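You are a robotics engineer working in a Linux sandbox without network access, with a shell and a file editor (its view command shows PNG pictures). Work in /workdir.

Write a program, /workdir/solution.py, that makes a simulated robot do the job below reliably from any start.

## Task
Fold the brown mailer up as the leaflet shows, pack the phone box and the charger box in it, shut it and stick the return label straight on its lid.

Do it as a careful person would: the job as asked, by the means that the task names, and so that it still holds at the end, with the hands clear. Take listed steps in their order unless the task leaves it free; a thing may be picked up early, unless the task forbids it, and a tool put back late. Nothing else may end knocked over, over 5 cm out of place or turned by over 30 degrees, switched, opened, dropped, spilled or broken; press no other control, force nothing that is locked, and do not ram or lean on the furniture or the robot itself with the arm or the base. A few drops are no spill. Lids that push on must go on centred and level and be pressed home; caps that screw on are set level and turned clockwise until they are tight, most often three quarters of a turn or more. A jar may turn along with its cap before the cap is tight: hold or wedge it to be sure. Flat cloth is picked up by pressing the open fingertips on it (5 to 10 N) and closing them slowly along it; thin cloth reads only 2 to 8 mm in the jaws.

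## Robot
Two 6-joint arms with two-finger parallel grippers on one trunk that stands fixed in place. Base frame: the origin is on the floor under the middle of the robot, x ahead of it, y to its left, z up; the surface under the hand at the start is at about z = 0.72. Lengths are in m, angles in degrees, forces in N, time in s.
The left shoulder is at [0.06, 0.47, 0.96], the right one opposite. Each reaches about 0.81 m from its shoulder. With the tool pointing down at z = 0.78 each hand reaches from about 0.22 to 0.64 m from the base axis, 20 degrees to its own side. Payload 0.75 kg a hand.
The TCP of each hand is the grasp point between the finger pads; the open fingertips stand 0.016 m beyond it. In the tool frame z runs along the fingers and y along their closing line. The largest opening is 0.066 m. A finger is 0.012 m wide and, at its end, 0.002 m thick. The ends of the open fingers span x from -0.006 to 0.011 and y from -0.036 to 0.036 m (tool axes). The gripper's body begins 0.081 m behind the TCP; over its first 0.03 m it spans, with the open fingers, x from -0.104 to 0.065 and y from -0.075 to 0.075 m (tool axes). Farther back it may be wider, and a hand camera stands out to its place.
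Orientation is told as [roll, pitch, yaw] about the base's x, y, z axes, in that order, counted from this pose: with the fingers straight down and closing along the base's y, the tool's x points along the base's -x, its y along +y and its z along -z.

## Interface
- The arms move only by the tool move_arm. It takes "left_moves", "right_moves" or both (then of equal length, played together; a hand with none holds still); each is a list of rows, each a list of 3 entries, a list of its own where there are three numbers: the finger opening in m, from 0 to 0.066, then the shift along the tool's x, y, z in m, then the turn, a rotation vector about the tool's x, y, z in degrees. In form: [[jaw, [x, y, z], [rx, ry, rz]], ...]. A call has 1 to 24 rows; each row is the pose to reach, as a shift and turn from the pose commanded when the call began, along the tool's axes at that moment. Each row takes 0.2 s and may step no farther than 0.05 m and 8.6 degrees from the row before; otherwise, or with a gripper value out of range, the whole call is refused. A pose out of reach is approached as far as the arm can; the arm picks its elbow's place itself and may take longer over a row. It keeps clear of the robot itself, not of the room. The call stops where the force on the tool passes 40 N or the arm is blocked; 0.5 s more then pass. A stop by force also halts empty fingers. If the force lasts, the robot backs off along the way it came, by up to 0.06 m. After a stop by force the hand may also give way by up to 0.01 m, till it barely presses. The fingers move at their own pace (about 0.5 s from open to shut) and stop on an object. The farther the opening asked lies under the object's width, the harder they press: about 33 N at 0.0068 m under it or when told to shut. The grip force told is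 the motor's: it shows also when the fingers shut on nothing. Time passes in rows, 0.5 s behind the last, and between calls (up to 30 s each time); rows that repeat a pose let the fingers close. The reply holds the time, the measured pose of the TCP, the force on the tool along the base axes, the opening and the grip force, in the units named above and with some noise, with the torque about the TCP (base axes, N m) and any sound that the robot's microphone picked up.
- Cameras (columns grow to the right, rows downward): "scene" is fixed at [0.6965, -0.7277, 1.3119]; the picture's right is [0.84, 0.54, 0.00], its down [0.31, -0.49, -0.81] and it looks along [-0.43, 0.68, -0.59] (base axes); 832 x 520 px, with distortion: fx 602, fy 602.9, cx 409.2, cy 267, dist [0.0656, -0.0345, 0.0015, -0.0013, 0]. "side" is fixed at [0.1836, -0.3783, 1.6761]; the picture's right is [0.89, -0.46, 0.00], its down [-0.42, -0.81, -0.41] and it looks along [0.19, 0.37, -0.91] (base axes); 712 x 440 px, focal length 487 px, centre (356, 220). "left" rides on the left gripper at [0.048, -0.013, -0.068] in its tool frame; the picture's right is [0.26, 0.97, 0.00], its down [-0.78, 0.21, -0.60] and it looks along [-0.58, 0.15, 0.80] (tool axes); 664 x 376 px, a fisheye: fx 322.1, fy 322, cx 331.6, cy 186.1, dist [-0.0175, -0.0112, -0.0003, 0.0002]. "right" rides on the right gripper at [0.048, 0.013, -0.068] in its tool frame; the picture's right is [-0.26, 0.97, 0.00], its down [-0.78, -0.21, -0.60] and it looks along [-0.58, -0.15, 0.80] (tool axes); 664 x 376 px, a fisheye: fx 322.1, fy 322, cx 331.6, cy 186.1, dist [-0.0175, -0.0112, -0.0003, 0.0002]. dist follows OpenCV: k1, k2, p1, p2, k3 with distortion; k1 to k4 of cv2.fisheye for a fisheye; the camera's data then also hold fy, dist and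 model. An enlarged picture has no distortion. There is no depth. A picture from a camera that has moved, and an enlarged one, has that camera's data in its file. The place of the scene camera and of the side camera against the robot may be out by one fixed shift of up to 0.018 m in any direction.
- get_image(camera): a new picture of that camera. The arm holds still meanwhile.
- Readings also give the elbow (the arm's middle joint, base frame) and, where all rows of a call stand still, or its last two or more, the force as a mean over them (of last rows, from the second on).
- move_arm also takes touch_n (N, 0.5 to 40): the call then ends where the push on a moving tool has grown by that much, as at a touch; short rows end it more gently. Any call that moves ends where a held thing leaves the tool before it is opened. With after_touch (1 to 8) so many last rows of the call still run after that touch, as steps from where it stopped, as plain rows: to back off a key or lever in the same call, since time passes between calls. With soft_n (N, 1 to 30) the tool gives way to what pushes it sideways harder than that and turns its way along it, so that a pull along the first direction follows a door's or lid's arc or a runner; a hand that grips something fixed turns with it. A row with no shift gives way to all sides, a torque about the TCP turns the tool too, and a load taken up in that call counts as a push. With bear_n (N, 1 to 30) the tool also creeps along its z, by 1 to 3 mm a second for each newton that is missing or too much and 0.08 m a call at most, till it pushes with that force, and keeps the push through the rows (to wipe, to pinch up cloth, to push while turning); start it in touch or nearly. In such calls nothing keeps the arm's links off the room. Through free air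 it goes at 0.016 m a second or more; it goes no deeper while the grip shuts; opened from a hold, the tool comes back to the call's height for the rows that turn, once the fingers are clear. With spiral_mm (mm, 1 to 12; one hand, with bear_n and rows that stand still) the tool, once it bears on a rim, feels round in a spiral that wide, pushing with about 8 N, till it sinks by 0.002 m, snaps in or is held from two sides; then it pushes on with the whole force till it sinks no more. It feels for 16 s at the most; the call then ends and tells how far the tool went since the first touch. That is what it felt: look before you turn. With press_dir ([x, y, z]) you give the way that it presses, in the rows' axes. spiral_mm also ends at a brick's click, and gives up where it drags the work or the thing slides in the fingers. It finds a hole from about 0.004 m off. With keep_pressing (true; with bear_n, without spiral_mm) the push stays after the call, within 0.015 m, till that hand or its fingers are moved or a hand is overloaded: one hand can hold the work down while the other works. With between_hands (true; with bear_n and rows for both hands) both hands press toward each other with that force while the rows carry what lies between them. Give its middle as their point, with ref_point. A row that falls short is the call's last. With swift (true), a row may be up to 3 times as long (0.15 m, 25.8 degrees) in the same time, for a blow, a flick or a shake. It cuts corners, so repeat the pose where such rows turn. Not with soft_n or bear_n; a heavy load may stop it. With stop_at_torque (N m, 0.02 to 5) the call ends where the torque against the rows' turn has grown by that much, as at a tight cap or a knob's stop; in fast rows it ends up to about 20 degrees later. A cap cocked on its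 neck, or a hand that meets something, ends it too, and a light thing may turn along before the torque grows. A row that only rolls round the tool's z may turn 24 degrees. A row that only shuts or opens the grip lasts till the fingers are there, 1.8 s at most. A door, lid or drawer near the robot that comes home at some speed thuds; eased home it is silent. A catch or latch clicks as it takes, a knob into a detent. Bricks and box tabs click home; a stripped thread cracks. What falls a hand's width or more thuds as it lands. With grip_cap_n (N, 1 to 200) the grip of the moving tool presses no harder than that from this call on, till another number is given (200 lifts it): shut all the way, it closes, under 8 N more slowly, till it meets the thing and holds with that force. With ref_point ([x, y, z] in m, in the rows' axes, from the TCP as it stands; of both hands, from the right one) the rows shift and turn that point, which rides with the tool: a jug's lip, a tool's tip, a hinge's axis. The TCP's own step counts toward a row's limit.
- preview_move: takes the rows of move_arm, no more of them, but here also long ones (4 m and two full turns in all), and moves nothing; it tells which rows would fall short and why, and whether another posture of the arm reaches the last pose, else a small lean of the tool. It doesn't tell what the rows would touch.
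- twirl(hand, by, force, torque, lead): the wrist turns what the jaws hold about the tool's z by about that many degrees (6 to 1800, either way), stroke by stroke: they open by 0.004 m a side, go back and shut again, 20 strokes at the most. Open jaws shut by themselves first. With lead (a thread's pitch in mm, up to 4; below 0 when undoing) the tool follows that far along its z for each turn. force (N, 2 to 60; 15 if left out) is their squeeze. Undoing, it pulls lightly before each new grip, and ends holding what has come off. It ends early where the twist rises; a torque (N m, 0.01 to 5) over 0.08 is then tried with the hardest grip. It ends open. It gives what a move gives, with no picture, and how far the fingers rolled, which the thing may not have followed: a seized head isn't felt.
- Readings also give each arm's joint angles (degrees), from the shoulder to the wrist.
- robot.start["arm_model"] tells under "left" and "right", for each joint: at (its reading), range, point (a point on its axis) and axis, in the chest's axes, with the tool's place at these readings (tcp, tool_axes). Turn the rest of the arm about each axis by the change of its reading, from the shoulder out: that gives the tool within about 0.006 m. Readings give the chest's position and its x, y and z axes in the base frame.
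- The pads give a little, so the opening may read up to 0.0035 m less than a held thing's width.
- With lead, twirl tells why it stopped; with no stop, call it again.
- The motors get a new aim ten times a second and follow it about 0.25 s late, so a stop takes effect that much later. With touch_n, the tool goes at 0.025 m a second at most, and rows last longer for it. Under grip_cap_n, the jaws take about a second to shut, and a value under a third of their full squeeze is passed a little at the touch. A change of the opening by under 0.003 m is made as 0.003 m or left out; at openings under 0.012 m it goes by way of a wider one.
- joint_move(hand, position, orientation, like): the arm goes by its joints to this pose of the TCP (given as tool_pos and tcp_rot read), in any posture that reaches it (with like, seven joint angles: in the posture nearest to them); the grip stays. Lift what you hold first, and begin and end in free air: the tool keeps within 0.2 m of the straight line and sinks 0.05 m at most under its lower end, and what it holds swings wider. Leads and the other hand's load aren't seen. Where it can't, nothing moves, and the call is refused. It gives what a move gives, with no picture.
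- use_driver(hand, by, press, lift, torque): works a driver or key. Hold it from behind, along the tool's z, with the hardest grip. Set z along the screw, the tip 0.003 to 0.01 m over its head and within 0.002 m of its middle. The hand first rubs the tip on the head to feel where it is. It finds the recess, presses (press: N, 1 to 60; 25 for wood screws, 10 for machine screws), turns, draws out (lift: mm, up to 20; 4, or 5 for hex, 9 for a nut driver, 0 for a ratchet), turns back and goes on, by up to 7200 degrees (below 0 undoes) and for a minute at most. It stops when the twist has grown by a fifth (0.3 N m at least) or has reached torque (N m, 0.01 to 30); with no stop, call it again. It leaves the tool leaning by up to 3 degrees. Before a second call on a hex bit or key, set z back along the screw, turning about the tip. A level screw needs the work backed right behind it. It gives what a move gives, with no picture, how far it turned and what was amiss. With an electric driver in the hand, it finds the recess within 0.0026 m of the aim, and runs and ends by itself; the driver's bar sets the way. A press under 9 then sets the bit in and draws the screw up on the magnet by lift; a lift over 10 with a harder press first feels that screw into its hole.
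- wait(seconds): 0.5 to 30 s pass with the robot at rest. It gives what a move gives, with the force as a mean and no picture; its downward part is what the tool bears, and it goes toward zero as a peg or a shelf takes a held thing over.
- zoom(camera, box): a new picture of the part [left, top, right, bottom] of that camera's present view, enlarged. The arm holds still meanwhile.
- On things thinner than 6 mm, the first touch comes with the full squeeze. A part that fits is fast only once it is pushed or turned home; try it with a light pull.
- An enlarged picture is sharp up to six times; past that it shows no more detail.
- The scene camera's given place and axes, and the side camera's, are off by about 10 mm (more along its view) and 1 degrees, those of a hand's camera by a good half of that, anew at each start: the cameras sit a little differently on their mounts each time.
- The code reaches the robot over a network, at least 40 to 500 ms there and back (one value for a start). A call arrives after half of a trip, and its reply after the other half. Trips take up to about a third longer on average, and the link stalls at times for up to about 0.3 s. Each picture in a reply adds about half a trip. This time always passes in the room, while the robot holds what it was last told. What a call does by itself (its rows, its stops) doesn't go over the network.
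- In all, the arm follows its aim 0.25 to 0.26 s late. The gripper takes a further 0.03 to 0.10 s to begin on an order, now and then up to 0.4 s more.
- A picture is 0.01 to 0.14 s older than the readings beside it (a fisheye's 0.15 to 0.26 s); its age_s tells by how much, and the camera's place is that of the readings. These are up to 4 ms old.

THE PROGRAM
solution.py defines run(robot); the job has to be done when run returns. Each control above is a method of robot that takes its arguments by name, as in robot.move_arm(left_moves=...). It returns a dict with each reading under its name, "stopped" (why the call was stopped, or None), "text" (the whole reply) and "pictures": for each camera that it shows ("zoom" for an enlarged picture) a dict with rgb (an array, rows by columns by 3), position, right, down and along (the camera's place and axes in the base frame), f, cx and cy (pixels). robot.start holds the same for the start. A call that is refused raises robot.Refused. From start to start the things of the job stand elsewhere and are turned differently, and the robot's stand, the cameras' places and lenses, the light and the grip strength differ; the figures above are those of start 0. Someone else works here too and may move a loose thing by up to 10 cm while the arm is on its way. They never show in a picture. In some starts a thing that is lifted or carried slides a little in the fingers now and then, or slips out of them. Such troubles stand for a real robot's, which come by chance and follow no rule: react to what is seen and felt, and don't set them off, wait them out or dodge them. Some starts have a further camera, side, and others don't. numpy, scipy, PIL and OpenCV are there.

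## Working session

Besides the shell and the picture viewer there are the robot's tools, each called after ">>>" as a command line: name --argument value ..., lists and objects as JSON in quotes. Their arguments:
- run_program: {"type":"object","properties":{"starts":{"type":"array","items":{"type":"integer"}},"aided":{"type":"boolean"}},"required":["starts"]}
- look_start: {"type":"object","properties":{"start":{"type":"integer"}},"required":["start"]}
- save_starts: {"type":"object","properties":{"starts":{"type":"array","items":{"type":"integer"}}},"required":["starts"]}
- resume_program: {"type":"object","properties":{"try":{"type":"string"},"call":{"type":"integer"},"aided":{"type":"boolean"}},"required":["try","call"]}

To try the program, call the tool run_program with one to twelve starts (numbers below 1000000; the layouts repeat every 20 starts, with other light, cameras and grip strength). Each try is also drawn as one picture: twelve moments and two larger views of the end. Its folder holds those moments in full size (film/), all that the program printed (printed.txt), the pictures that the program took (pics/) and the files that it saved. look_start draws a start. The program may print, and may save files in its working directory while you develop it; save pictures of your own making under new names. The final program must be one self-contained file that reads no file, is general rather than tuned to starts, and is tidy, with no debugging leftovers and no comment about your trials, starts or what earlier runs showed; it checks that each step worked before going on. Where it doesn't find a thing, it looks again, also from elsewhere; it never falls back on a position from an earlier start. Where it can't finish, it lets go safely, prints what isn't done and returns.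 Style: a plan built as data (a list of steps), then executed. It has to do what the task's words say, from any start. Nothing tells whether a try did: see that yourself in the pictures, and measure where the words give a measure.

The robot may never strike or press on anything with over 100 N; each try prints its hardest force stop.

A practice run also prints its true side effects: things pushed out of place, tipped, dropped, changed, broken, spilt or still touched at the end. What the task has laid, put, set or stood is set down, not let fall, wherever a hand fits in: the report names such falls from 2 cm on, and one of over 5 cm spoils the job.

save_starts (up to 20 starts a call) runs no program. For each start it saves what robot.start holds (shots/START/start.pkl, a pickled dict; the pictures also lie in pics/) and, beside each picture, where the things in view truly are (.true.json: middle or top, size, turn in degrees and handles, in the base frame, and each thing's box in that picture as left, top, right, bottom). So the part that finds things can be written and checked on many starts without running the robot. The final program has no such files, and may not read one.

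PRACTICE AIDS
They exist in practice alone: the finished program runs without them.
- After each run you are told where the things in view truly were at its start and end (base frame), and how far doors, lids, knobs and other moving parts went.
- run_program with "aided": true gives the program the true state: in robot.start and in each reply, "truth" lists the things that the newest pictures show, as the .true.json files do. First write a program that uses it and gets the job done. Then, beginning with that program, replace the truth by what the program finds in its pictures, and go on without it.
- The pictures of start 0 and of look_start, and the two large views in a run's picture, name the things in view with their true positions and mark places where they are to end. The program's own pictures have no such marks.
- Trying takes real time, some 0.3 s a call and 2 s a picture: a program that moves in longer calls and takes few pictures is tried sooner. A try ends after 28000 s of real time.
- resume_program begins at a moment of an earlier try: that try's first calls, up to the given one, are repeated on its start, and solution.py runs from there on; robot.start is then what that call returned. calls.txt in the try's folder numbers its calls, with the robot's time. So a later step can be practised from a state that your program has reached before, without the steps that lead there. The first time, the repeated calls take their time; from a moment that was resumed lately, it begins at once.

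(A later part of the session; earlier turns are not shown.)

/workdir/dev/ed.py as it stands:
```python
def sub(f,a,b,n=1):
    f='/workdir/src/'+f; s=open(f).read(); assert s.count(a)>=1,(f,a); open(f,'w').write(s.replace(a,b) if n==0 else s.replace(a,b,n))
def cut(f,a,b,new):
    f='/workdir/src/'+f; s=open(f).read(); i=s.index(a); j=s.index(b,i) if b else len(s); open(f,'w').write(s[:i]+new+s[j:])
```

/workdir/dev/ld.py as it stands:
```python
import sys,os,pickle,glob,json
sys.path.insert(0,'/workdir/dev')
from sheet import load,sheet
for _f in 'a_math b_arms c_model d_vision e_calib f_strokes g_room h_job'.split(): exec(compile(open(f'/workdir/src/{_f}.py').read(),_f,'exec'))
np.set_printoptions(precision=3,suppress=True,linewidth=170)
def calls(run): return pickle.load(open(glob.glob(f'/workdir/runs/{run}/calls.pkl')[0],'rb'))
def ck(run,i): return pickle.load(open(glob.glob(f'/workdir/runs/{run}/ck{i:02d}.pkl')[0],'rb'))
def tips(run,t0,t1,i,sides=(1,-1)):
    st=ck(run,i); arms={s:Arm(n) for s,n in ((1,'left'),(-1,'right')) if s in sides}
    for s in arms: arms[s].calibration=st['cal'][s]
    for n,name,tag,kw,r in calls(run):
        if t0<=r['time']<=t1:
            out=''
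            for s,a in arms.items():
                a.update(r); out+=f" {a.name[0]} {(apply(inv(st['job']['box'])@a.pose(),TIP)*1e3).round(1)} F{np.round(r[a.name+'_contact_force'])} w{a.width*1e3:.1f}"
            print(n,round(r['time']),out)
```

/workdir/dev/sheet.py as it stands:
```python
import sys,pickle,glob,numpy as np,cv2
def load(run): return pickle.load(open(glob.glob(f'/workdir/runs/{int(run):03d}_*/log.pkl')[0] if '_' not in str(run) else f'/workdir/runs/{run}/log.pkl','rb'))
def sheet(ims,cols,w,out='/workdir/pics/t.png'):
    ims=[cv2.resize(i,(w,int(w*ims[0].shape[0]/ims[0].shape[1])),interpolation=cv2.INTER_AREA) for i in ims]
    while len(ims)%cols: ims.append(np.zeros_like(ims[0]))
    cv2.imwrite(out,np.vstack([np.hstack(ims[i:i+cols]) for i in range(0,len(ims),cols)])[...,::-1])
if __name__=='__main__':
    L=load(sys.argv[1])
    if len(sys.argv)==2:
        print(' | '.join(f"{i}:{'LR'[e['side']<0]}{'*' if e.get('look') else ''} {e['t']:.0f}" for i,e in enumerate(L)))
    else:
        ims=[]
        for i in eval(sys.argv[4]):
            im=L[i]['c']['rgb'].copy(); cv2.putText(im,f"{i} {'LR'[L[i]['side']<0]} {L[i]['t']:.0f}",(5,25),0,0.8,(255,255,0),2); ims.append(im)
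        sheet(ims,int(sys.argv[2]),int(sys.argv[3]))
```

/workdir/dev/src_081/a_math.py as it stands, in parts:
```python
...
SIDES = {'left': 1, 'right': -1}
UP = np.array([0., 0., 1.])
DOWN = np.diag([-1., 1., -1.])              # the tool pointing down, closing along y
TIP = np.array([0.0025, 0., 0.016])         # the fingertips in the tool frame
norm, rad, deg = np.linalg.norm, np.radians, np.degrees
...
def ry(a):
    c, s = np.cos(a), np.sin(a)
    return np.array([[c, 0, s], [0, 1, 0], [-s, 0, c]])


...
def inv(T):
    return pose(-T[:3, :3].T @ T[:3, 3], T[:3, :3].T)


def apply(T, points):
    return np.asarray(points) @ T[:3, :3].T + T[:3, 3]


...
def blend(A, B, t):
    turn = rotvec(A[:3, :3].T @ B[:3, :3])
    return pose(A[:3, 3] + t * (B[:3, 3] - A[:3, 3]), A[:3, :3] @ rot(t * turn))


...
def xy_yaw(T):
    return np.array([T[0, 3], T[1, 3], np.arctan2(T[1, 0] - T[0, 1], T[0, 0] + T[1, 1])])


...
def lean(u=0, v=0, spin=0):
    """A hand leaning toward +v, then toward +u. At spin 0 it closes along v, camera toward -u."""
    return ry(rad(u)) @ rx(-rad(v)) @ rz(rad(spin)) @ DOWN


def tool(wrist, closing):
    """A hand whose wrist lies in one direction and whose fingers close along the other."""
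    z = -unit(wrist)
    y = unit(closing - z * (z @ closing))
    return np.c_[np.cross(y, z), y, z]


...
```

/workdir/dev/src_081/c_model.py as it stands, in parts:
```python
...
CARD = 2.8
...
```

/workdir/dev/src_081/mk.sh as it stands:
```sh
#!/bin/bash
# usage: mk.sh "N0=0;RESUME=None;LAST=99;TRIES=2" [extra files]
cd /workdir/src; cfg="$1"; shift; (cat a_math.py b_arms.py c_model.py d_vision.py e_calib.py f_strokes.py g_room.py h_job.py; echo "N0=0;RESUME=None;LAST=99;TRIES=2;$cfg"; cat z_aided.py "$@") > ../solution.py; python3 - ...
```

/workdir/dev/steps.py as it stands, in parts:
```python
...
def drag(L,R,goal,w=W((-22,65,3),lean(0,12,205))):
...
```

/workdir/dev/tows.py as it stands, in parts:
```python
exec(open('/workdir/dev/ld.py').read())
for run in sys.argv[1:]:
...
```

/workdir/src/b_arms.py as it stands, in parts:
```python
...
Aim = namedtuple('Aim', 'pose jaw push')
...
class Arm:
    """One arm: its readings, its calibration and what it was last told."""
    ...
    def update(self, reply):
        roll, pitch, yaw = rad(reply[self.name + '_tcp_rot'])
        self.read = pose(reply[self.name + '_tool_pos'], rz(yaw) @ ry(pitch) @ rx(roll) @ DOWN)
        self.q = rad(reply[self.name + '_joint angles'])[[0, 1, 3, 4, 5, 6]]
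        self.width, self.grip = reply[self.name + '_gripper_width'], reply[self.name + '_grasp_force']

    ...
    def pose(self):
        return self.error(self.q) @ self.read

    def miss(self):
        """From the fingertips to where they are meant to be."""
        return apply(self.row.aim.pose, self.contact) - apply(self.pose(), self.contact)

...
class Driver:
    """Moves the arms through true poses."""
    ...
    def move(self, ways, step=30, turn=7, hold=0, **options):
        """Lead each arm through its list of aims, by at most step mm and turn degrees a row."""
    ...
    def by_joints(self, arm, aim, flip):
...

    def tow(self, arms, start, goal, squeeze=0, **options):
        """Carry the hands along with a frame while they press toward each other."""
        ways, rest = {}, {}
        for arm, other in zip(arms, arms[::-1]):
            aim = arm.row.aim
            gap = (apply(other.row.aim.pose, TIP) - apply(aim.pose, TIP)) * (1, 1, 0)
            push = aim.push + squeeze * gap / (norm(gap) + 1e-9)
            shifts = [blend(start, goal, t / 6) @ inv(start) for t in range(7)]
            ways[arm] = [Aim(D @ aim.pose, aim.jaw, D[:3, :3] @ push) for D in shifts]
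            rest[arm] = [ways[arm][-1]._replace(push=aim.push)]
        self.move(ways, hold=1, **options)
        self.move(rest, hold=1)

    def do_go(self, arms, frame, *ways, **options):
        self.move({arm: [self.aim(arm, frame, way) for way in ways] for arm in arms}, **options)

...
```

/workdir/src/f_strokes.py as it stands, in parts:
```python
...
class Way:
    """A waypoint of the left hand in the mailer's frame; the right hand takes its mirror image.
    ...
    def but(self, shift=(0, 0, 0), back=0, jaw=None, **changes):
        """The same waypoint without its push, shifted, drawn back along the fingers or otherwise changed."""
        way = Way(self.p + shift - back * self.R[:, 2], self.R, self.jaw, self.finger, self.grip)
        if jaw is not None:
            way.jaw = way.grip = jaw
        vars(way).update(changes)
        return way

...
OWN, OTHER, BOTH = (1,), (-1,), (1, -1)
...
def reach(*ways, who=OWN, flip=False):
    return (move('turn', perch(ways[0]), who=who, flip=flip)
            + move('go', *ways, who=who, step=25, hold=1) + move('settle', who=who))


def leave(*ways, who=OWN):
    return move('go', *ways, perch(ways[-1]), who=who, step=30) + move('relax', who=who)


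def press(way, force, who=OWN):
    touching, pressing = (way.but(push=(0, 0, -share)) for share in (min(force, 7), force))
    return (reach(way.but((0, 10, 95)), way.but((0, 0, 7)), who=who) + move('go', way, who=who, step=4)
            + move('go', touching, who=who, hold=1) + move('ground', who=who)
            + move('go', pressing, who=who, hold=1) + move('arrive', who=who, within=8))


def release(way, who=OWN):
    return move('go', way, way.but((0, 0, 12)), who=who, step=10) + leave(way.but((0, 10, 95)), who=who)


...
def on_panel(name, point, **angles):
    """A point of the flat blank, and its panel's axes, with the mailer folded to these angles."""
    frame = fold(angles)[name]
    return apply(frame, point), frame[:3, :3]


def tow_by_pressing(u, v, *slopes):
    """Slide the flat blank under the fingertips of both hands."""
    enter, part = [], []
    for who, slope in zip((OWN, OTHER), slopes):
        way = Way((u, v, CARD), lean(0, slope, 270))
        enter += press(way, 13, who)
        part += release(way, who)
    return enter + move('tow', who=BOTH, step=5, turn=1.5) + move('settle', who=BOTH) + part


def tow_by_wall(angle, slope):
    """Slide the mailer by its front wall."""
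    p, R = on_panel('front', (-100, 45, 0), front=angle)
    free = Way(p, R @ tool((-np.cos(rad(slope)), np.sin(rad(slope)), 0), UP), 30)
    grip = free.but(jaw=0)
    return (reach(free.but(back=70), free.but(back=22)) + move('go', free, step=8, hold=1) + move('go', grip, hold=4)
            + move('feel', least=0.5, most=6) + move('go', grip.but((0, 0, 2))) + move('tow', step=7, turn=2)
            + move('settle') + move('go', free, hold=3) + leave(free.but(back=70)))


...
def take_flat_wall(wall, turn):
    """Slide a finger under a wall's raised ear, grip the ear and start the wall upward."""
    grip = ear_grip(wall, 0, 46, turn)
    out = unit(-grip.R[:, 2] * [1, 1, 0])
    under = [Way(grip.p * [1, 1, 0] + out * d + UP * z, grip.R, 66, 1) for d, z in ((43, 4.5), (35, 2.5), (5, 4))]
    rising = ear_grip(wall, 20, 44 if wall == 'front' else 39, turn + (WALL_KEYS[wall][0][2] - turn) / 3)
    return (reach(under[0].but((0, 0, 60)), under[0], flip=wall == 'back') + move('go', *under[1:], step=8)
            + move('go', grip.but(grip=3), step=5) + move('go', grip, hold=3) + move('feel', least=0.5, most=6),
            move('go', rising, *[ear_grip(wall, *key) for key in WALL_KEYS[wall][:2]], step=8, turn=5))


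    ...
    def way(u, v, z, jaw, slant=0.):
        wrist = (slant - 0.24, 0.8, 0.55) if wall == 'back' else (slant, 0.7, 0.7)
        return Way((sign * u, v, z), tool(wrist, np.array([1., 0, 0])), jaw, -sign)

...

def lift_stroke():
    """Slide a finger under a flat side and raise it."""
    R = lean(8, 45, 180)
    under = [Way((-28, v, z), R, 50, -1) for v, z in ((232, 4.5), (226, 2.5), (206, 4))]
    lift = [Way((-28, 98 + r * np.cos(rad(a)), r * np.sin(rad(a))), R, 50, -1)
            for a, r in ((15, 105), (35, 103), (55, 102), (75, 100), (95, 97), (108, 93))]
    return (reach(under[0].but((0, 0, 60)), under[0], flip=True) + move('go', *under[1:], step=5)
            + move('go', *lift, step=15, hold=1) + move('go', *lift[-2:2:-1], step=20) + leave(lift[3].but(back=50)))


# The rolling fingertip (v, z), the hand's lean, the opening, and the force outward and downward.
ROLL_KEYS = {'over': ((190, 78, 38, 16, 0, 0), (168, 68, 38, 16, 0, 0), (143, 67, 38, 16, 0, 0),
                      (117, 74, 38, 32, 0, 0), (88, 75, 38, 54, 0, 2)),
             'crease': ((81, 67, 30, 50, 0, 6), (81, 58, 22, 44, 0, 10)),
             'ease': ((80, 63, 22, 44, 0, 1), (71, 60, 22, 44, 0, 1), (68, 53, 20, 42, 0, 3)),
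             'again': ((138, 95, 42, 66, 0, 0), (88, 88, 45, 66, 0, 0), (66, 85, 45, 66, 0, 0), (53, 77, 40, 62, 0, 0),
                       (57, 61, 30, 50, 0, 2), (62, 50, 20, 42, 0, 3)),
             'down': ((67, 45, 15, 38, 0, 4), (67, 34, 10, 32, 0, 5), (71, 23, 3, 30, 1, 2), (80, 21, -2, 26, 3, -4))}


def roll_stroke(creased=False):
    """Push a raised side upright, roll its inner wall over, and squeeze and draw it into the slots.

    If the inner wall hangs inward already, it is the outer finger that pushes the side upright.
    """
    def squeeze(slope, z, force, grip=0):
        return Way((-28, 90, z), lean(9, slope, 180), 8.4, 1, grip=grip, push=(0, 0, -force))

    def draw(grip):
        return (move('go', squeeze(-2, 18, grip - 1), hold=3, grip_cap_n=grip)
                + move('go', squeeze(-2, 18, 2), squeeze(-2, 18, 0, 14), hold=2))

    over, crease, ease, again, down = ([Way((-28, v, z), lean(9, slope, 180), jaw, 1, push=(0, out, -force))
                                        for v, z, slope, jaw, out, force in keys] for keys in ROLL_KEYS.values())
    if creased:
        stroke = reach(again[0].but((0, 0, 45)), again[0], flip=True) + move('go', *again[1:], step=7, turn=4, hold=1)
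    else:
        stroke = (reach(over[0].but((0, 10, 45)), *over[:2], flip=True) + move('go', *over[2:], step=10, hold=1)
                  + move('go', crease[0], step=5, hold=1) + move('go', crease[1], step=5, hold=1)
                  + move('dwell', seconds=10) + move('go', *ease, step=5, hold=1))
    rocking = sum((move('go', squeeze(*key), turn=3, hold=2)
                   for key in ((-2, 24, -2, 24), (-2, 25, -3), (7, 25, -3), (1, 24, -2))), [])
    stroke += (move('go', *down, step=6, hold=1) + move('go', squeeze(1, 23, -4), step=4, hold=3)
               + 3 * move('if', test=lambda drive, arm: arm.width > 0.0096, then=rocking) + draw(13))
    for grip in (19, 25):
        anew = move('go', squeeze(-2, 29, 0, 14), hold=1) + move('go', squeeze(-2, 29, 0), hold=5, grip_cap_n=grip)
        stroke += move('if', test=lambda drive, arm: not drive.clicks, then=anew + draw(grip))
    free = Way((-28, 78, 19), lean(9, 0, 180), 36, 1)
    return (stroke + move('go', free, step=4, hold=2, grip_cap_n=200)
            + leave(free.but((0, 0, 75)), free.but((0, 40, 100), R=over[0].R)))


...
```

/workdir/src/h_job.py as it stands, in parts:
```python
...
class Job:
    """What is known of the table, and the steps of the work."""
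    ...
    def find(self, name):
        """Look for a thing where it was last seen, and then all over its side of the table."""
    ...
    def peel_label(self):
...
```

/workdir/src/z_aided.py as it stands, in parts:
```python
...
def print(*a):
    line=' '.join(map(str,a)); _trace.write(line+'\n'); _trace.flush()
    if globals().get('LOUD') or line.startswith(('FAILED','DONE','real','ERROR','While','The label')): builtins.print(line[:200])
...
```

View /workdir/pics/t.png

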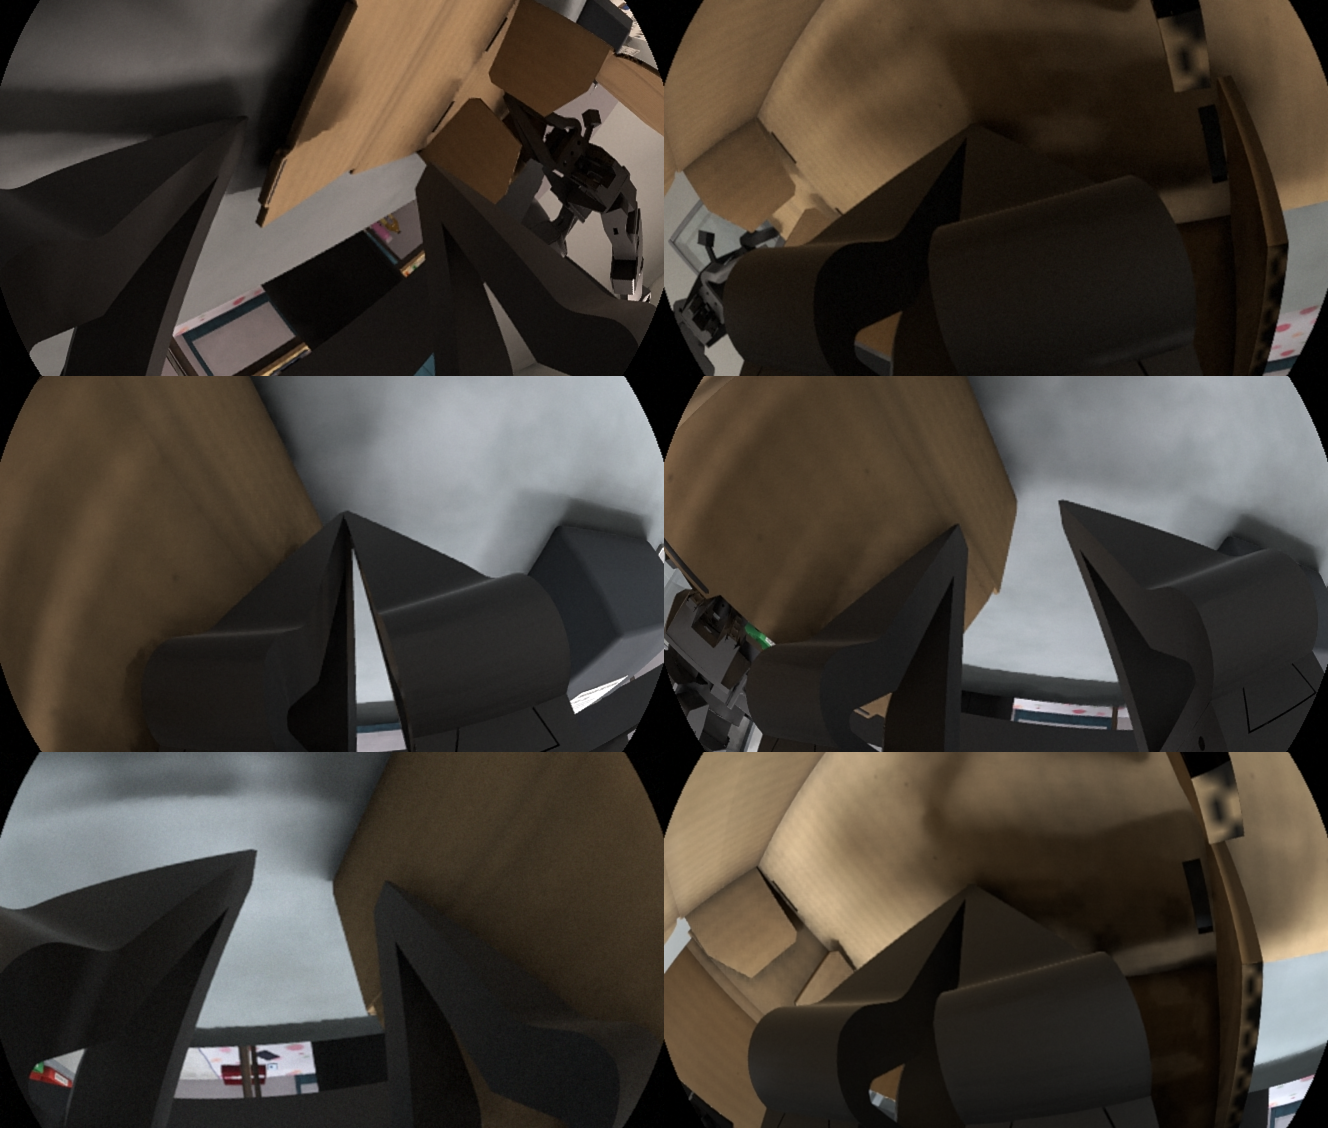

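```bash
cd /workdir; sed -n '/^2 /,/^5 /p' runs/090_start37/trace.txt | cut -c1-150 | grep -v "^While"; echo; sed -n '/^18 /,$p' runs/090_start37/trace.txt | cut -c1-150; echo ====; sed -n '/^2 /,/^3 /p' runs/090_start26/trace.txt | cut -c1-150| grep -v "^While"; echo ====;  sed -n '/^15 /,/^16 /p' runs/090_start38/trace.txt | cut -c1-150| grep -v "^While"
```

```text
2 raise the front wall @72
  plan 46 opt0 [ 0.33 -0.04] -8 tow=0 gap 19 margin 7 lee 13 things 4
   ! 129 row 17 (left hand):  at 40 N 
    at [('raise_wall', 1832), ('make_room', 1732), ('perform', 442)] call 96 t 129 #23
  144s #25  | moved [ 1 -2] -10 
  plan 45 opt0 [ 0.33 -0.04] -8 tow=0 gap 19 margin 7 lee 13 things 4
   ! 167 row 11 (left hand):  at 40 N 
    at [('raise_wall', 1832), ('make_room', 1732), ('perform', 442)] call 124 t 167 #27
  182s #29  | moved [-3  0] -2 
  plan 44 opt0 [ 0.325 -0.05 ] -12 tow=2 gap 22 margin 5 lee 10 things 4
   ! 204 row 10 (left hand):  at 41 N 
    at [('raise_wall', 1832), ('make_room', 1732), ('perform', 442)] call 151 t 204 #31
  219s #33  | moved [-3  1] -4 
  plan 43 opt0 [ 0.325 -0.05 ] -12 tow=2 gap 22 margin 5 lee 10 things 4
  265s #35  | moved [-5  5] 0 
  plan 39 opt0 [ 0.322 -0.044] -12 tow=None gap 15 margin 2 lee 11 things 4
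  292s #37 front_earL=12 | moved [2 1] 1 
  382s #39 front=88 front_earL=-1 front_earR=-13 | moved [-1 -2] -1 
3 raise the back wall @248
  plan 417 opt1 [ 0.325 -0.01 ] -4 tow=0 gap -8 margin 10 lee -3 things 4
  plan 100 opt1 [0.315 0.03 ] -4 tow=2 gap 2 margin -0 lee 10 things 3
    slide charger [0.369 0.248] [-0.15 -0.01]
    seen charger [0.22  0.228] -163.0
    slid, off by [  8. -12.]
  419s #43  | moved [0 0] 0 
  plan 100 opt1 [0.315 0.03 ] -4 tow=2 gap 2 margin -0 lee 10 things 4
  444s #45  | moved [0 0] 0 
  plan 106 opt1 [0.325 0.   ] 4 tow=0 gap 12 margin 10 lee 4 things 4
  plan 114 opt0 [0.33 0.  ] 8 tow=0 gap 2 margin 9 lee 4 things 3
  plan 19 opt0 [0.316 0.03 ] -4 tow=None gap 25 margin 0 lee 10 things 3
    slide phone [0.495 0.198] [0.07 0.01]
    seen phone [0.565 0.203] -15.0
    seen phone [0.557 0.192] -15.0
    slid, off by [ -8. -16.]
  480s #49  | moved [0 0] 0 
  plan 18 opt0 [0.316 0.03 ] -4 tow=None gap 25 margin 1 lee 10 things 4
  503s #51 back_earL=15 | moved [ 0 -2] 1 
  594s #53 back=86 back_earL=-5 back_earR=-9 | moved [-6  3] 2 
4 loosen the left side @361
  plan 284 opt0 [0.31  0.032] -1 tow=None gap 12 margin -7 lee 20 things 4
  plan 265 opt0 [0.31  0.032] -1 tow=None gap 88 margin -7 lee 20 things 3
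  plan 284 opt0 [0.31  0.032] -1 tow=None gap 12 margin -7 lee 20 things 3
   ! 635 left hand out of reach: row 6 (row 6: the arm would meet the robot's body; short by 0.006 m and 7.0 degrees)
   ! 636 left hand out of reach: row 1 (row 1: the arm would meet the robot's body; short by 0.007 m and 6.0 degrees)
   ! 636 left hand out of reach: row 1 (row 1: the arm would meet the robot's body; short by 0.008 m and 6.0 degrees)
   ! 637 left hand out of reach: row 1 (row 1: the arm would meet the robot's body; short by 0.008 m and 6.0 degrees)
   ! 638 left hand out of reach: row 1 (row 1: the arm would meet the robot's body; short by 0.007 m and 6.0 degrees)
   ! 639 left hand out of reach: row 1 (row 1: the arm would meet the robot's body; short by 0.007 m and 6.0 degrees)
   ! 640 left hand out of reach: row 1 (row 1: the arm would meet the robot's body; short by 0.008 m and 6.0 degrees)
   ! 640 left hand out of reach: row 1 (row 1: the arm would meet the robot's body; short by 0.007 m and 6.0 degrees)
   ! 641 left hand out of reach: row 1 (row 1: the arm would meet the robot's body; short by 0.007 m and 6.0 degrees)
   ! 642 left hand out of reach: row 1 (row 1: the arm would meet the robot's body; short by 0.007 m and 6.0 degrees)
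   ! 643 left hand out of reach: row 1 (row 1: the arm would meet the robot's body; short by 0.006 m and 6.0 degrees)
   ! 643 left hand out of reach: row 1 (row 1: the arm would meet the robot's body; short by 0.007 m and 6.0 degrees)
   ! 644 left hand out of reach: row 1 (row 1: the arm would meet the robot's body; short by 0.007 m and 6.0 degrees)
    at [('loosen_side', 1842), ('work', 1762), ('perform', 445)] call 381 t 644 #55
  653s #57  | moved [ 1 -3] 1 
  plan 290 opt0 [0.311 0.028] -0 tow=None gap 12 margin -7 lee 20 things 4
  plan 271 opt0 [0.311 0.028] -0 tow=None gap 84 margin -7 lee 20 things 3
  plan 290 opt0 [0.311 0.028] -0 tow=None gap 12 margin -7 lee 20 things 3
   ! 694 left hand out of reach: row 6 (row 6: the arm would meet the robot's body; short by 0.005 m and 6.0 degrees)
   ! 694 left hand out of reach: row 1 (row 1: the arm would meet the robot's body; short by 0.007 m and 6.0 degrees)
   ! 695 left hand out of reach: row 1 (row 1: the arm would meet the robot's body; short by 0.007 m and 6.0 degrees)
   ! 696 left hand out of reach: row 1 (row 1: the arm would meet the robot's body; short by 0.007 m and 6.0 degrees)
   ! 697 left hand out of reach: row 1 (row 1: the arm would meet the robot's body; short by 0.007 m and 6.0 degrees)
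   ! 698 left hand out of reach: row 1 (row 1: the arm would meet the robot's body; short by 0.007 m and 6.0 degrees)
   ! 698 left hand out of reach: row 1 (row 1: the arm would meet the robot's body; short by 0.006 m and 6.0 degrees)
   ! 699 left hand out of reach: row 1 (row 1: the arm would meet the robot's body; short by 0.007 m and 6.0 degrees)
   ! 700 left hand out of reach: row 1 (row 1: the arm would meet the robot's body; short by 0.007 m and 6.0 degrees)
   ! 700 left hand out of reach: row 1 (row 1: the arm would meet the robot's body; short by 0.007 m and 6.0 degrees)
   ! 701 left hand out of reach: row 1 (row 1: the arm would meet the robot's body; short by 0.006 m and 6.0 degrees)
   ! 702 left hand out of reach: row 1 (row 1: the arm would meet the robot's body; short by 0.007 m and 6.0 degrees)
   ! 703 left hand out of reach: row 1 (row 1: the arm would meet the robot's body; short by 0.007 m and 6.0 degrees)
    at [('loosen_side', 1842), ('work', 1762), ('perform', 445)] call 410 t 703 #59
  712s #61  | moved [0 0] 0 
  plan 27 opt0 [0.35 0.04] 0 tow=0 gap 48 margin 32 lee 23 things 4
  736s #63  | moved [-1  1] 0 
  plan 0 opt0 [0.35  0.041] -0 tow=None gap 48 margin 31 lee 23 things 4
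   ! 751 row 4 (left hand): the held thing left the tool
  758s #65 innerL=10 | moved [ 2 -2] 1 
5 loosen the right side @456

18 stick the label on @952
  1569s #111  | moved [0 0] 0 
    in box: stuck label 0.34 [-81. -55.] -67.1
    skew None
  plan 3 opt0 [ 0.411 -0.001] 5 tow=None gap 99 margin 11 lee 12 things 2
    settle 1590s [2.7] [2.8]
   refused joint_move it found no way there; nothing moved
   refused joint_move it found no way there; nothing moved
   refused joint_move it found no way there; nothing moved
   refused joint_move it found no way there; nothing moved
   refused joint_move it found no way there; nothing moved
   refused joint_move it found no way there; nothing moved
   refused joint_move it found no way there; nothing moved
   refused joint_move it found no way there; nothing moved
   refused joint_move it found no way there; nothing moved
   refused joint_move it found no way there; nothing moved
   refused joint_move it found no way there; nothing moved
   refused joint_move it found no way there; nothing moved
While trying to stick the label on: the label cannot be brought to the lid
    at [('stick_label', 2038), ('lay_label', 2034)] call 993 t 1605 #114
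  1614s #116  | moved [0 0] 0 
  1617s #118  | moved [0 0] 0 
    in box: stuck label 0.32 [-83. -63.] -82.7
    skew None
    hold [0. 0. 0.] [-12.6  -1.1  -1.3]
  1697s #128 tuck=85 | moved [-2 -1] 0 
    in box: stuck label 0.84 [  5. -23.] -172.7
    skew 2.405211887918
  1730s #130  | moved [0 0] 0 
    in box: stuck label 0.85 [  6. -23.] -176.9
    skew -1.4754935415699038
ERROR PicklingError("Can't pickle <class '<run_path>.Hold'>: import of module '<run_path>' failed") [('run', 2204), ('checkpoint', 2190)]
settles [1.9 2.1 1. ]
real 1131
====
2 raise the front wall @78
  plan 65 opt0 [0.33 0.04] 0 tow=2 gap 12 margin 2 lee 20 things 4
    ground 123s left 2.7
   ! 139 row 6 (left hand):  at 40 N 
    at [('raise_wall', 1832), ('make_room', 1732), ('perform', 442)] call 96 t 139 #25
  156s #27  | moved [-1 -5] -2 
  plan 58 opt0 [0.335 0.04 ] 0 tow=2 gap 8 margin 7 lee 20 things 4
    ground 168s left 2.9
    settle 195s [11.2 16.3] [3.6 5.1]
  210s #29  | moved [  1 -12] 3 
  plan 55 opt0 [0.335 0.06 ] -4 tow=2 gap 22 margin 9 lee 18 things 4
    ground 222s left 3.1
  258s #31  | moved [-8 11] -2 
  plan 23 opt0 [0.328 0.072] -6 tow=None gap 18 margin 3 lee 18 things 4
  286s #33 front_earL=16 | moved [ 2 -1] 1 
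  374s #35 front=87 front_earL=0 front_earR=-8 | moved [-1 -1] -1 
3 raise the back wall @231
====
15 crease the tuck flap @799
  plan 4 opt0 [ 0.412 -0.001] 8 tow=None gap 99 margin 46 lee 15 things 2
    at [('crease_tuck', 1983), ('work', 1762), ('perform', 445)] call 813 t 1329 #90
  1347s #92  | moved [-2 -7] 0 
  plan 4 opt0 [ 0.411 -0.008] 9 tow=None gap 99 margin 45 lee 16 things 2
  1401s #94 lid=47 tuck=57 | moved [ 2 -1] -1 
16 tuck the flap in @853
```

```bash
cd /workdir; python3 - <<'EOF'
exec(open('/workdir/dev/ld.py').read())
def show(run,t0,t1,i):
    st=ck(run,i); arms={s:Arm(n) for s,n in ((1,'left'),(-1,'right'))}
    for s in arms: arms[s].calibration=st['cal'][s]
    for n,name,tag,kw,r in calls(run):
        if t0<=r['time']<=t1:
            out=''
            for s,a in arms.items():
                a.update(r); out+=f" {a.name[0]} {(apply(a.pose(),TIP)*1e3-[0,0,720]).round(1)} F{np.round(r[a.name+'_contact_force'])}"
            print(n,round(r['time']),[len(v) for k,v in kw.items() if 'moves' in k],out, r['text'][r['text'].find('stopped'):][:0])
show('090_start37',110,129,2); print(); show('090_start37',160,167,2); print();show('090_start37',238,256,2); print(); show('090_start26',132,139,2); print(); show('090_start26',182,197,2)
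EOF
cat dev/tows.py
```

```text
83 110 [3]  l [321.5  93.1   5.5] F[ 0. -2. 12.] r [ 362.2 -300.6  234.7] F[-2. -1. -1.] 
84 112 [1]  l [321.5  93.1   5.5] F[ 1. -2. 13.] r [ 360.7 -298.9  234.6] F[-3. -1. -1.] 
85 113 []  l [321.4  93.1   5.5] F[ 1. -2. 12.] r [ 395.9 -230.3  147.2] F[-3. -2.  1.] 
86 116 [11]  l [321.4  93.2   5.4] F[ 1. -1. 13.] r [ 444.4 -110.4   14.7] F[0. 1. 1.] 
87 117 [2]  l [321.4  93.2   5.4] F[ 1. -2. 13.] r [ 440.4 -114.4    9.6] F[-5. -4.  1.] 
88 118 [2]  l [321.4  93.2   5.4] F[ 1. -1. 13.] r [ 444.6 -113.3    9.4] F[ 2.  2. -3.] 
89 119 [2]  l [321.4  93.2   5.4] F[ 2. -2. 12.] r [ 443.9 -111.6   10.9] F[ 3.  4. -4.] 
90 120 [2]  l [321.4  93.2   5.4] F[ 1. -2. 13.] r [ 444.5 -113.9   12.3] F[ 4.  3. -2.] 
91 120 [2]  l [321.4  93.2   5.4] F[ 2. -2. 12.] r [ 443.6 -112.1   14.3] F[ 5.  4. -3.] 
92 122 [2]  l [321.4  93.2   5.4] F[ 1. -2. 13.] r [ 444.7 -111.4   14.2] F[1. 2. 1.] 
93 122 [2]  l [321.4  93.2   5.4] F[ 2. -2. 13.] r [ 444.1 -112.1    7.6] F[-3. -3.  3.] 
94 124 [3]  l [321.5  93.2   5.4] F[ 2. -3. 12.] r [ 443.4 -112.2    4.9] F[-4. -5. 10.] 
95 125 [3]  l [321.6  93.2   5.4] F[ 3. -3. 13.] r [ 443.4 -112.2    4.8] F[-2. -2. 14.] 
96 129 [24, 24]  l [348.5  84.6   5.4] F[ 3. -3.  2.] r [ 427.1 -143.9    5.6] F[-4. -3.  1.] 

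120 161 [2]  l [347.   88.1   5.3] F[ 1.  2. 15.] r [ 433.3 -134.7   12.2] F[-4. -3.  2.] 
121 162 [2]  l [347.   88.1   5.3] F[-1.  1. 14.] r [ 434.1 -134.4    6.5] F[-3. -2.  1.] 
122 163 [3]  l [347.1  88.    5.2] F[ 1.  1. 14.] r [ 434.8 -134.2    5.1] F[-4. -0.  9.] 
123 164 [3]  l [347.1  88.    5.2] F[-1.  0. 14.] r [ 434.8 -134.2    5. ] F[-0.  1. 15.] 
124 167 [24, 24]  l [352.   84.6   5.6] F[ 2. -2. -1.] r [ 424.1 -147.9    6.9] F[-5. -4.  3.] 

177 238 [3]  l [355.5  83.4   6.8] F[ 3. -2.  6.] r [ 418.5 -148.6    4.3] F[-3. -5. 17.] 
178 244 [24, 24]  l [417.5  52.7   6.5] F[-12.   8.  23.] r [ 388.9 -186.2    4.2] F[6. 3. 8.] 
179 244 [2, 2]  l [421.   50.7   6.4] F[-13.   7.  24.] r [ 387.2 -187.5    4.4] F[6. 3. 6.] 
180 245 [2, 2]  l [421.1  50.6   6.4] F[-11.   8.  23.] r [ 387.1 -187.5    4.4] F[7. 2. 6.] 
181 246 [2, 2]  l [426.4  48.3   6.5] F[-12.   8.  24.] r [ 384.6 -188.4    4.3] F[7. 2. 7.] 
182 247 [2, 2]  l [429.4  47.8   6.7] F[-7.  2. 25.] r [ 384.3 -188.3    4.2] F[ 0. -6. 16.] 
183 248 [2, 2]  l [429.9  47.8   6.6] F[-8.  1. 26.] r [ 384.3 -188.3    4.2] F[ 5. -2. 10.] 
184 249 [2, 2]  l [433.   47.7   6.8] F[-11.   4.  23.] r [ 384.  -187.9    4.2] F[ 2. -7. 10.] 
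185 250 [2, 2]  l [434.5  48.4   6.6] F[-1. -5. 14.] r [ 383.5 -186.5    4.6] F[ 4. -5.  9.] 
186 251 [2, 2]  l [435.3  49.    7. ] F[ 0. -6. 11.] r [ 383.3 -185.6    4.1] F[ 2. -6. 16.] 
187 253 [6]  l [451.9  62.5  13.3] F[ 4. -4. -4.] r [ 383.  -184.9    4.5] F[-1. -8. 16.] 
188 255 [8]  l [365.6 149.6 148.3] F[ 4. -4. -1.] r [ 382.9 -184.4    4.5] F[-0. -8. 14.] 

91 132 [2]  l [319.2 243.6   6.5] F[ 2. -1.  4.] r [374.   11.9  10.1] F[-0. -1. -3.] 
92 134 [2]  l [319.2 243.6   6.5] F[ 0. -2.  3.] r [374.9  12.1  10.6] F[-0. -1.  0.] 
93 135 [2]  l [318.9 243.8   6.8] F[ 0. -0.  3.] r [376.6  14.8  10.4] F[ 0. -2.  1.] 
94 136 [3]  l [318.9 243.8   6.8] F[ 2. -1.  3.] r [374.3  11.3   1.9] F[-2. -2.  4.] 
95 137 [3]  l [319.  243.8   6.7] F[ 1. -2.  2.] r [374.5  11.3   1.7] F[ 1.  2. 14.] 
96 139 [24, 24]  l [324.  237.3   6.7] F[ 3. -2.  0.] r [373.3   5.2   4.7] F[-6. -8.  1.] 

126 186 [24, 24]  l [391.6 187.8   5.9] F[-12.  10.  26.] r [398.6 -50.1   2. ] F[ 2.  8. 10.] 
127 188 [8, 8]  l [415.6 170.4   6.1] F[-12.  11.  27.] r [410.  -66.9   2. ] F[ 1.  7. 11.] 
128 189 [2, 2]  l [415.7 170.3   6.1] F[-11.  10.  26.] r [410.2 -67.    2. ] F[ 1.  7. 11.] 
129 190 [2, 2]  l [420.5 165.9   6.2] F[-10.  11.  26.] r [413.1 -71.6   2.2] F[ 0.  8. 11.] 
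130 191 [2, 2]  l [423.  162.3   6.2] F[-4.  6. 24.] r [415.8 -75.2   2.3] F[0. 8. 9.] 
131 192 [2, 2]  l [423.3 161.7   6.3] F[-0.  5. 20.] r [416.2 -75.8   2.2] F[-7.  2. 12.] 
132 193 [2, 2]  l [423.6 161.2   6.5] F[ 1.  7. 24.] r [416.7 -76.2   2.2] F[-8.  2. 15.] 
133 194 [2, 2]  l [423.6 161.    6.5] F[ 0.  6. 22.] r [416.9 -76.4   2.3] F[-3. 11. 12.] 
134 195 [2, 2]  l [419.4 156.5   6.5] F[ 8. -2. 11.] r [424.1 -83.    2.4] F[-2.  9.  9.] 
exec(open('/workdir/dev/ld.py').read())
for run in sys.argv[1:]:
    L=load(run); C=calls(run); arms={s:Arm(n) for n,s in SIDES.items()}
    for s in arms: arms[s].calibration=[x for x in L if x['side']==s][-1]['cal']
    looks=[e for e in L if e.get('look')]
    for i,(n,name,tag,kw,r) in enumerate(C):
        both=lambda k:'left_moves' in k and 'right_moves' in k
        if tag.startswith('raise the front') and both(kw) and len(kw['left_moves'])>5 and not both(C[i-1][3]):
            j=i
            while both(C[j+1][3]): j+=1
            b0=[e for e in looks if e['t']<r['time']][-1]['box']; b1=[e for e in looks if e['t']>r['time']][0]['box']; out=''
            for s,a in arms.items():
                a.update(C[i-1][4]); p0=apply(a.pose(),TIP); a.update(C[j][4]); p1=apply(a.pose(),TIP); F=[np.round(C[k][4][a.name+'_contact_force']).astype(int) for k in(i-1,i,j)]
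                out+=f' | went {((p1-p0)*1e3).round().astype(int)} slip {((apply(inv(b1),p1)-apply(inv(b0),p0))[:2]*1e3).round().astype(int)} F{F[0]}{F[1]}{F[2]}'
            print(run[4:],int(r['time']),out)
```

```bash
cd /workdir; cp -r src dev/src_090; cat > dev/t2.py <<'EOF'
exec(open('/workdir/dev/ed.py').read())
cut('f_strokes.py','def press(','def release(','''def touch(way, force, who=OWN):
    """Lower a fingertip onto a surface, and count heights from there."""
    return (move('go', way, who=who, step=4) + move('go', way.but(push=(0, 0, -force)), who=who, hold=1)
            + move('ground', who=who))


def press(way, force, who=OWN):
    return (reach(way.but((0, 10, 95)), way.but((0, 0, 7)), who=who) + touch(way, min(force, 7), who)
            + move('go', way.but(push=(0, 0, -force)), who=who, hold=1) + move('arrive', who=who, within=8))


def skim(start, end, flip):
    """Feel for the table beside a raised flap, and slide a fingertip under the flap just clear of the table."""
    return (reach(start.but((0, 0, 64)), start.but((0, 0, 6)), flip=flip) + touch(start, 4)
            + move('go', start.but((0, 0, 4)), hold=1) + move('settle') + move('go', end.but((0, 0, 4)), step=5))


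''')
cut('f_strokes.py','    under = [Way(grip.p * [1, 1, 0]','    rising','    under = [Way(grip.p * [1, 1, 0] + out * d + UP, grip.R, 66, 1) for d in (43, 5)]\n')
sub('f_strokes.py','''    return (reach(under[0].but((0, 0, 60)), under[0], flip=wall == 'back') + move('go', *under[1:], step=8)
            + move('go', grip.but(grip=3), step=5) + move('go', grip, hold=3) + move('feel', least=0.5, most=6),''','''    return (skim(*under, wall == 'back') + move('go', grip.but(grip=3), step=5) + move('go', grip, hold=3)
            + move('feel', least=0.5, most=6),''')
cut('f_strokes.py','def lift_stroke','def roll_stroke','''def lift_stroke():
    """Slide a finger under a flat side and raise it."""
    R = lean(8, 45, 180)
    under = [Way((-28, v, 1), R, 50, -1) for v in (232, 207)]
    lift = [Way((-28, 98 + r * np.cos(rad(a)), r * np.sin(rad(a))), R, 50, -1)
            for a, r in ((15, 105), (35, 103), (55, 102), (75, 100), (95, 97), (108, 93))]
    return (skim(*under, True) + move('go', *lift, step=15, hold=1) + move('go', *lift[-2:2:-1], step=20)
            + leave(lift[3].but(back=50)))


# The rolling fingertip (v, z), the hand's lean, the opening, and the force outward and downward.
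ROLL_KEYS = {'over': ((196, 76, 38, 16, 0, 0), (168, 74, 38, 16, 0, 0), (142, 84, 38, 20, 0, 0),
                      (118, 92, 38, 30, 0, 0), (98, 95, 38, 44, -2, 0), (82, 90, 38, 54, -3, 1),
                      (70, 78, 34, 54, -2, 3), (66, 63, 27, 48, 0, 4)),
             'again': ((138, 95, 42, 66, 0, 0), (88, 88, 45, 66, 0, 0), (66, 85, 45, 66, 0, 0), (53, 77, 40, 62, 0, 0),
                       (57, 61, 30, 50, 0, 2), (62, 50, 20, 42, 0, 3)),
             'down': ((67, 45, 15, 38, 0, 4), (67, 34, 10, 32, 0, 5), (71, 23, 3, 30, 1, 2), (80, 21, -2, 26, 3, -4))}


''')
cut('f_strokes.py','    over, crease, ease, again, down','    rocking =','''    over, again, down = ([Way((-28, v, z), lean(9, slope, 180), jaw, 1, push=(0, out, -force))
                          for v, z, slope, jaw, out, force in keys] for keys in ROLL_KEYS.values())
    first, *ways = again if creased else over
    stroke = reach(first.but((0, 10, 45)), first, flip=True) + move('go', *ways, step=8, turn=4, hold=1)
''')
sub('f_strokes.py',"stroke += (move('go', *down, step=6, hold=1) + move('go', squeeze(1, 23, -4), step=4, hold=3)\n               + 3","stroke += (move('go', *down, step=6, hold=1) + move('dwell', seconds=10)\n               + move('go', squeeze(1, 23, -4), step=4, hold=3)\n               + 3")
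sub('f_strokes.py',"""    p, R = on_panel('front', (-100, 45, 0), front=angle)
    free = Way(p, R @ tool(""","""    p, R = on_panel('front', (-100, 45, 0), front=angle)[0], ry(rad(max(angle, 91)))
    free = Way(p, R @ tool(""")
sub('f_strokes.py',"""        way = Way((u, v, CARD), lean(0, slope, 270))
        enter += press(way, 13, who)""","""        way = Way((u, v, CARD), lean(TOW_LEAN, slope, 270))
        enter += press(way, TOW_N, who)""")
sub('f_strokes.py',"move('tow', who=BOTH, step=5, turn=1.5) + move('settle', who=BOTH) + part","move('tow', who=BOTH, drag=0.55 * TOW_N, **TOW_OPT) + move('settle', who=BOTH) + part")
sub('f_strokes.py',"def tow_by_pressing","TOW_LEAN, TOW_N, TOW_OPT = 15, 10, dict(step=5, turn=1.5)\n\n\ndef tow_by_pressing")
cut('b_arms.py','    def tow(','    def do_go','''    def tow(self, arms, start, goal, squeeze=0, drag=0, **options):
        """Carry the hands along with a frame while they press toward each other, or against a drag."""
        ways, rest = {}, {}
        shifts = [blend(start, goal, t / 6) @ inv(start) for t in range(7)]
        for arm, other in zip(arms, arms[::-1]):
            aim, tip = arm.row.aim, apply(arm.row.aim.pose, TIP)
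            gap, travel = (apply(other.row.aim.pose, TIP) - tip) * (1, 1, 0), apply(shifts[1], tip) - tip
            push = aim.push + squeeze * gap / (norm(gap) + 1e-9) + drag * travel / (norm(travel) + 0.001)
            ways[arm] = [Aim(D @ aim.pose, aim.jaw, D[:3, :3] @ push) for D in shifts]
            rest[arm] = [ways[arm][-1]._replace(push=aim.push)]
        self.move(ways, hold=1, **options)
        self.move(rest, hold=1)

''')
EOF
python3 dev/t2.py; cat > dev/x_tow.py <<'EOF'
class Enough(Exception): pass
_tow=Driver.tow
def tow2(self,arms,start,goal,**o):
    s=self.robot; print('    tow',xy_yaw(start),'->',xy_yaw(goal)); n=len(s.calls)
    try: _tow(self,arms,start,goal,**o)
    finally:
        for c in s.calls[n-1:]: print('      ',*[np.round(c[4][h+'_contact_force']).astype(int) for h in SIDES])
        print('      miss',*[(a.miss()*1e3).round() for a in arms])
Driver.tow=tow2
def stop(self,*a,**k):
    if LABEL:
        Job.make_room=lambda *a,**k:0; self.find('label'); self.peel_label(); arm=self.arms[-1]; d=self.drive
        print('peeled',deg(arm.q).round(),arm.width,arm.grip,self.hold)
        for k in range(8):
            ok=d.by_joints(arm,arm.row.aim._replace(pose=pose((0,0,0.01))@arm.row.aim.pose),arm.q[4]<0); print(k,ok,deg(arm.q).round(),arm.read[:3,3])
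            d.move({arm:[arm.row.aim._replace(pose=blend(arm.row.aim.pose,pose((0.36,-0.32,0.99),DOWN),0.25))]})
    raise Enough()
Job.work=stop
EOF
cd src; ./mk.sh "TRIES=2;LABEL=1" ../dev/x_tow.py
```

```text
(no output)
```

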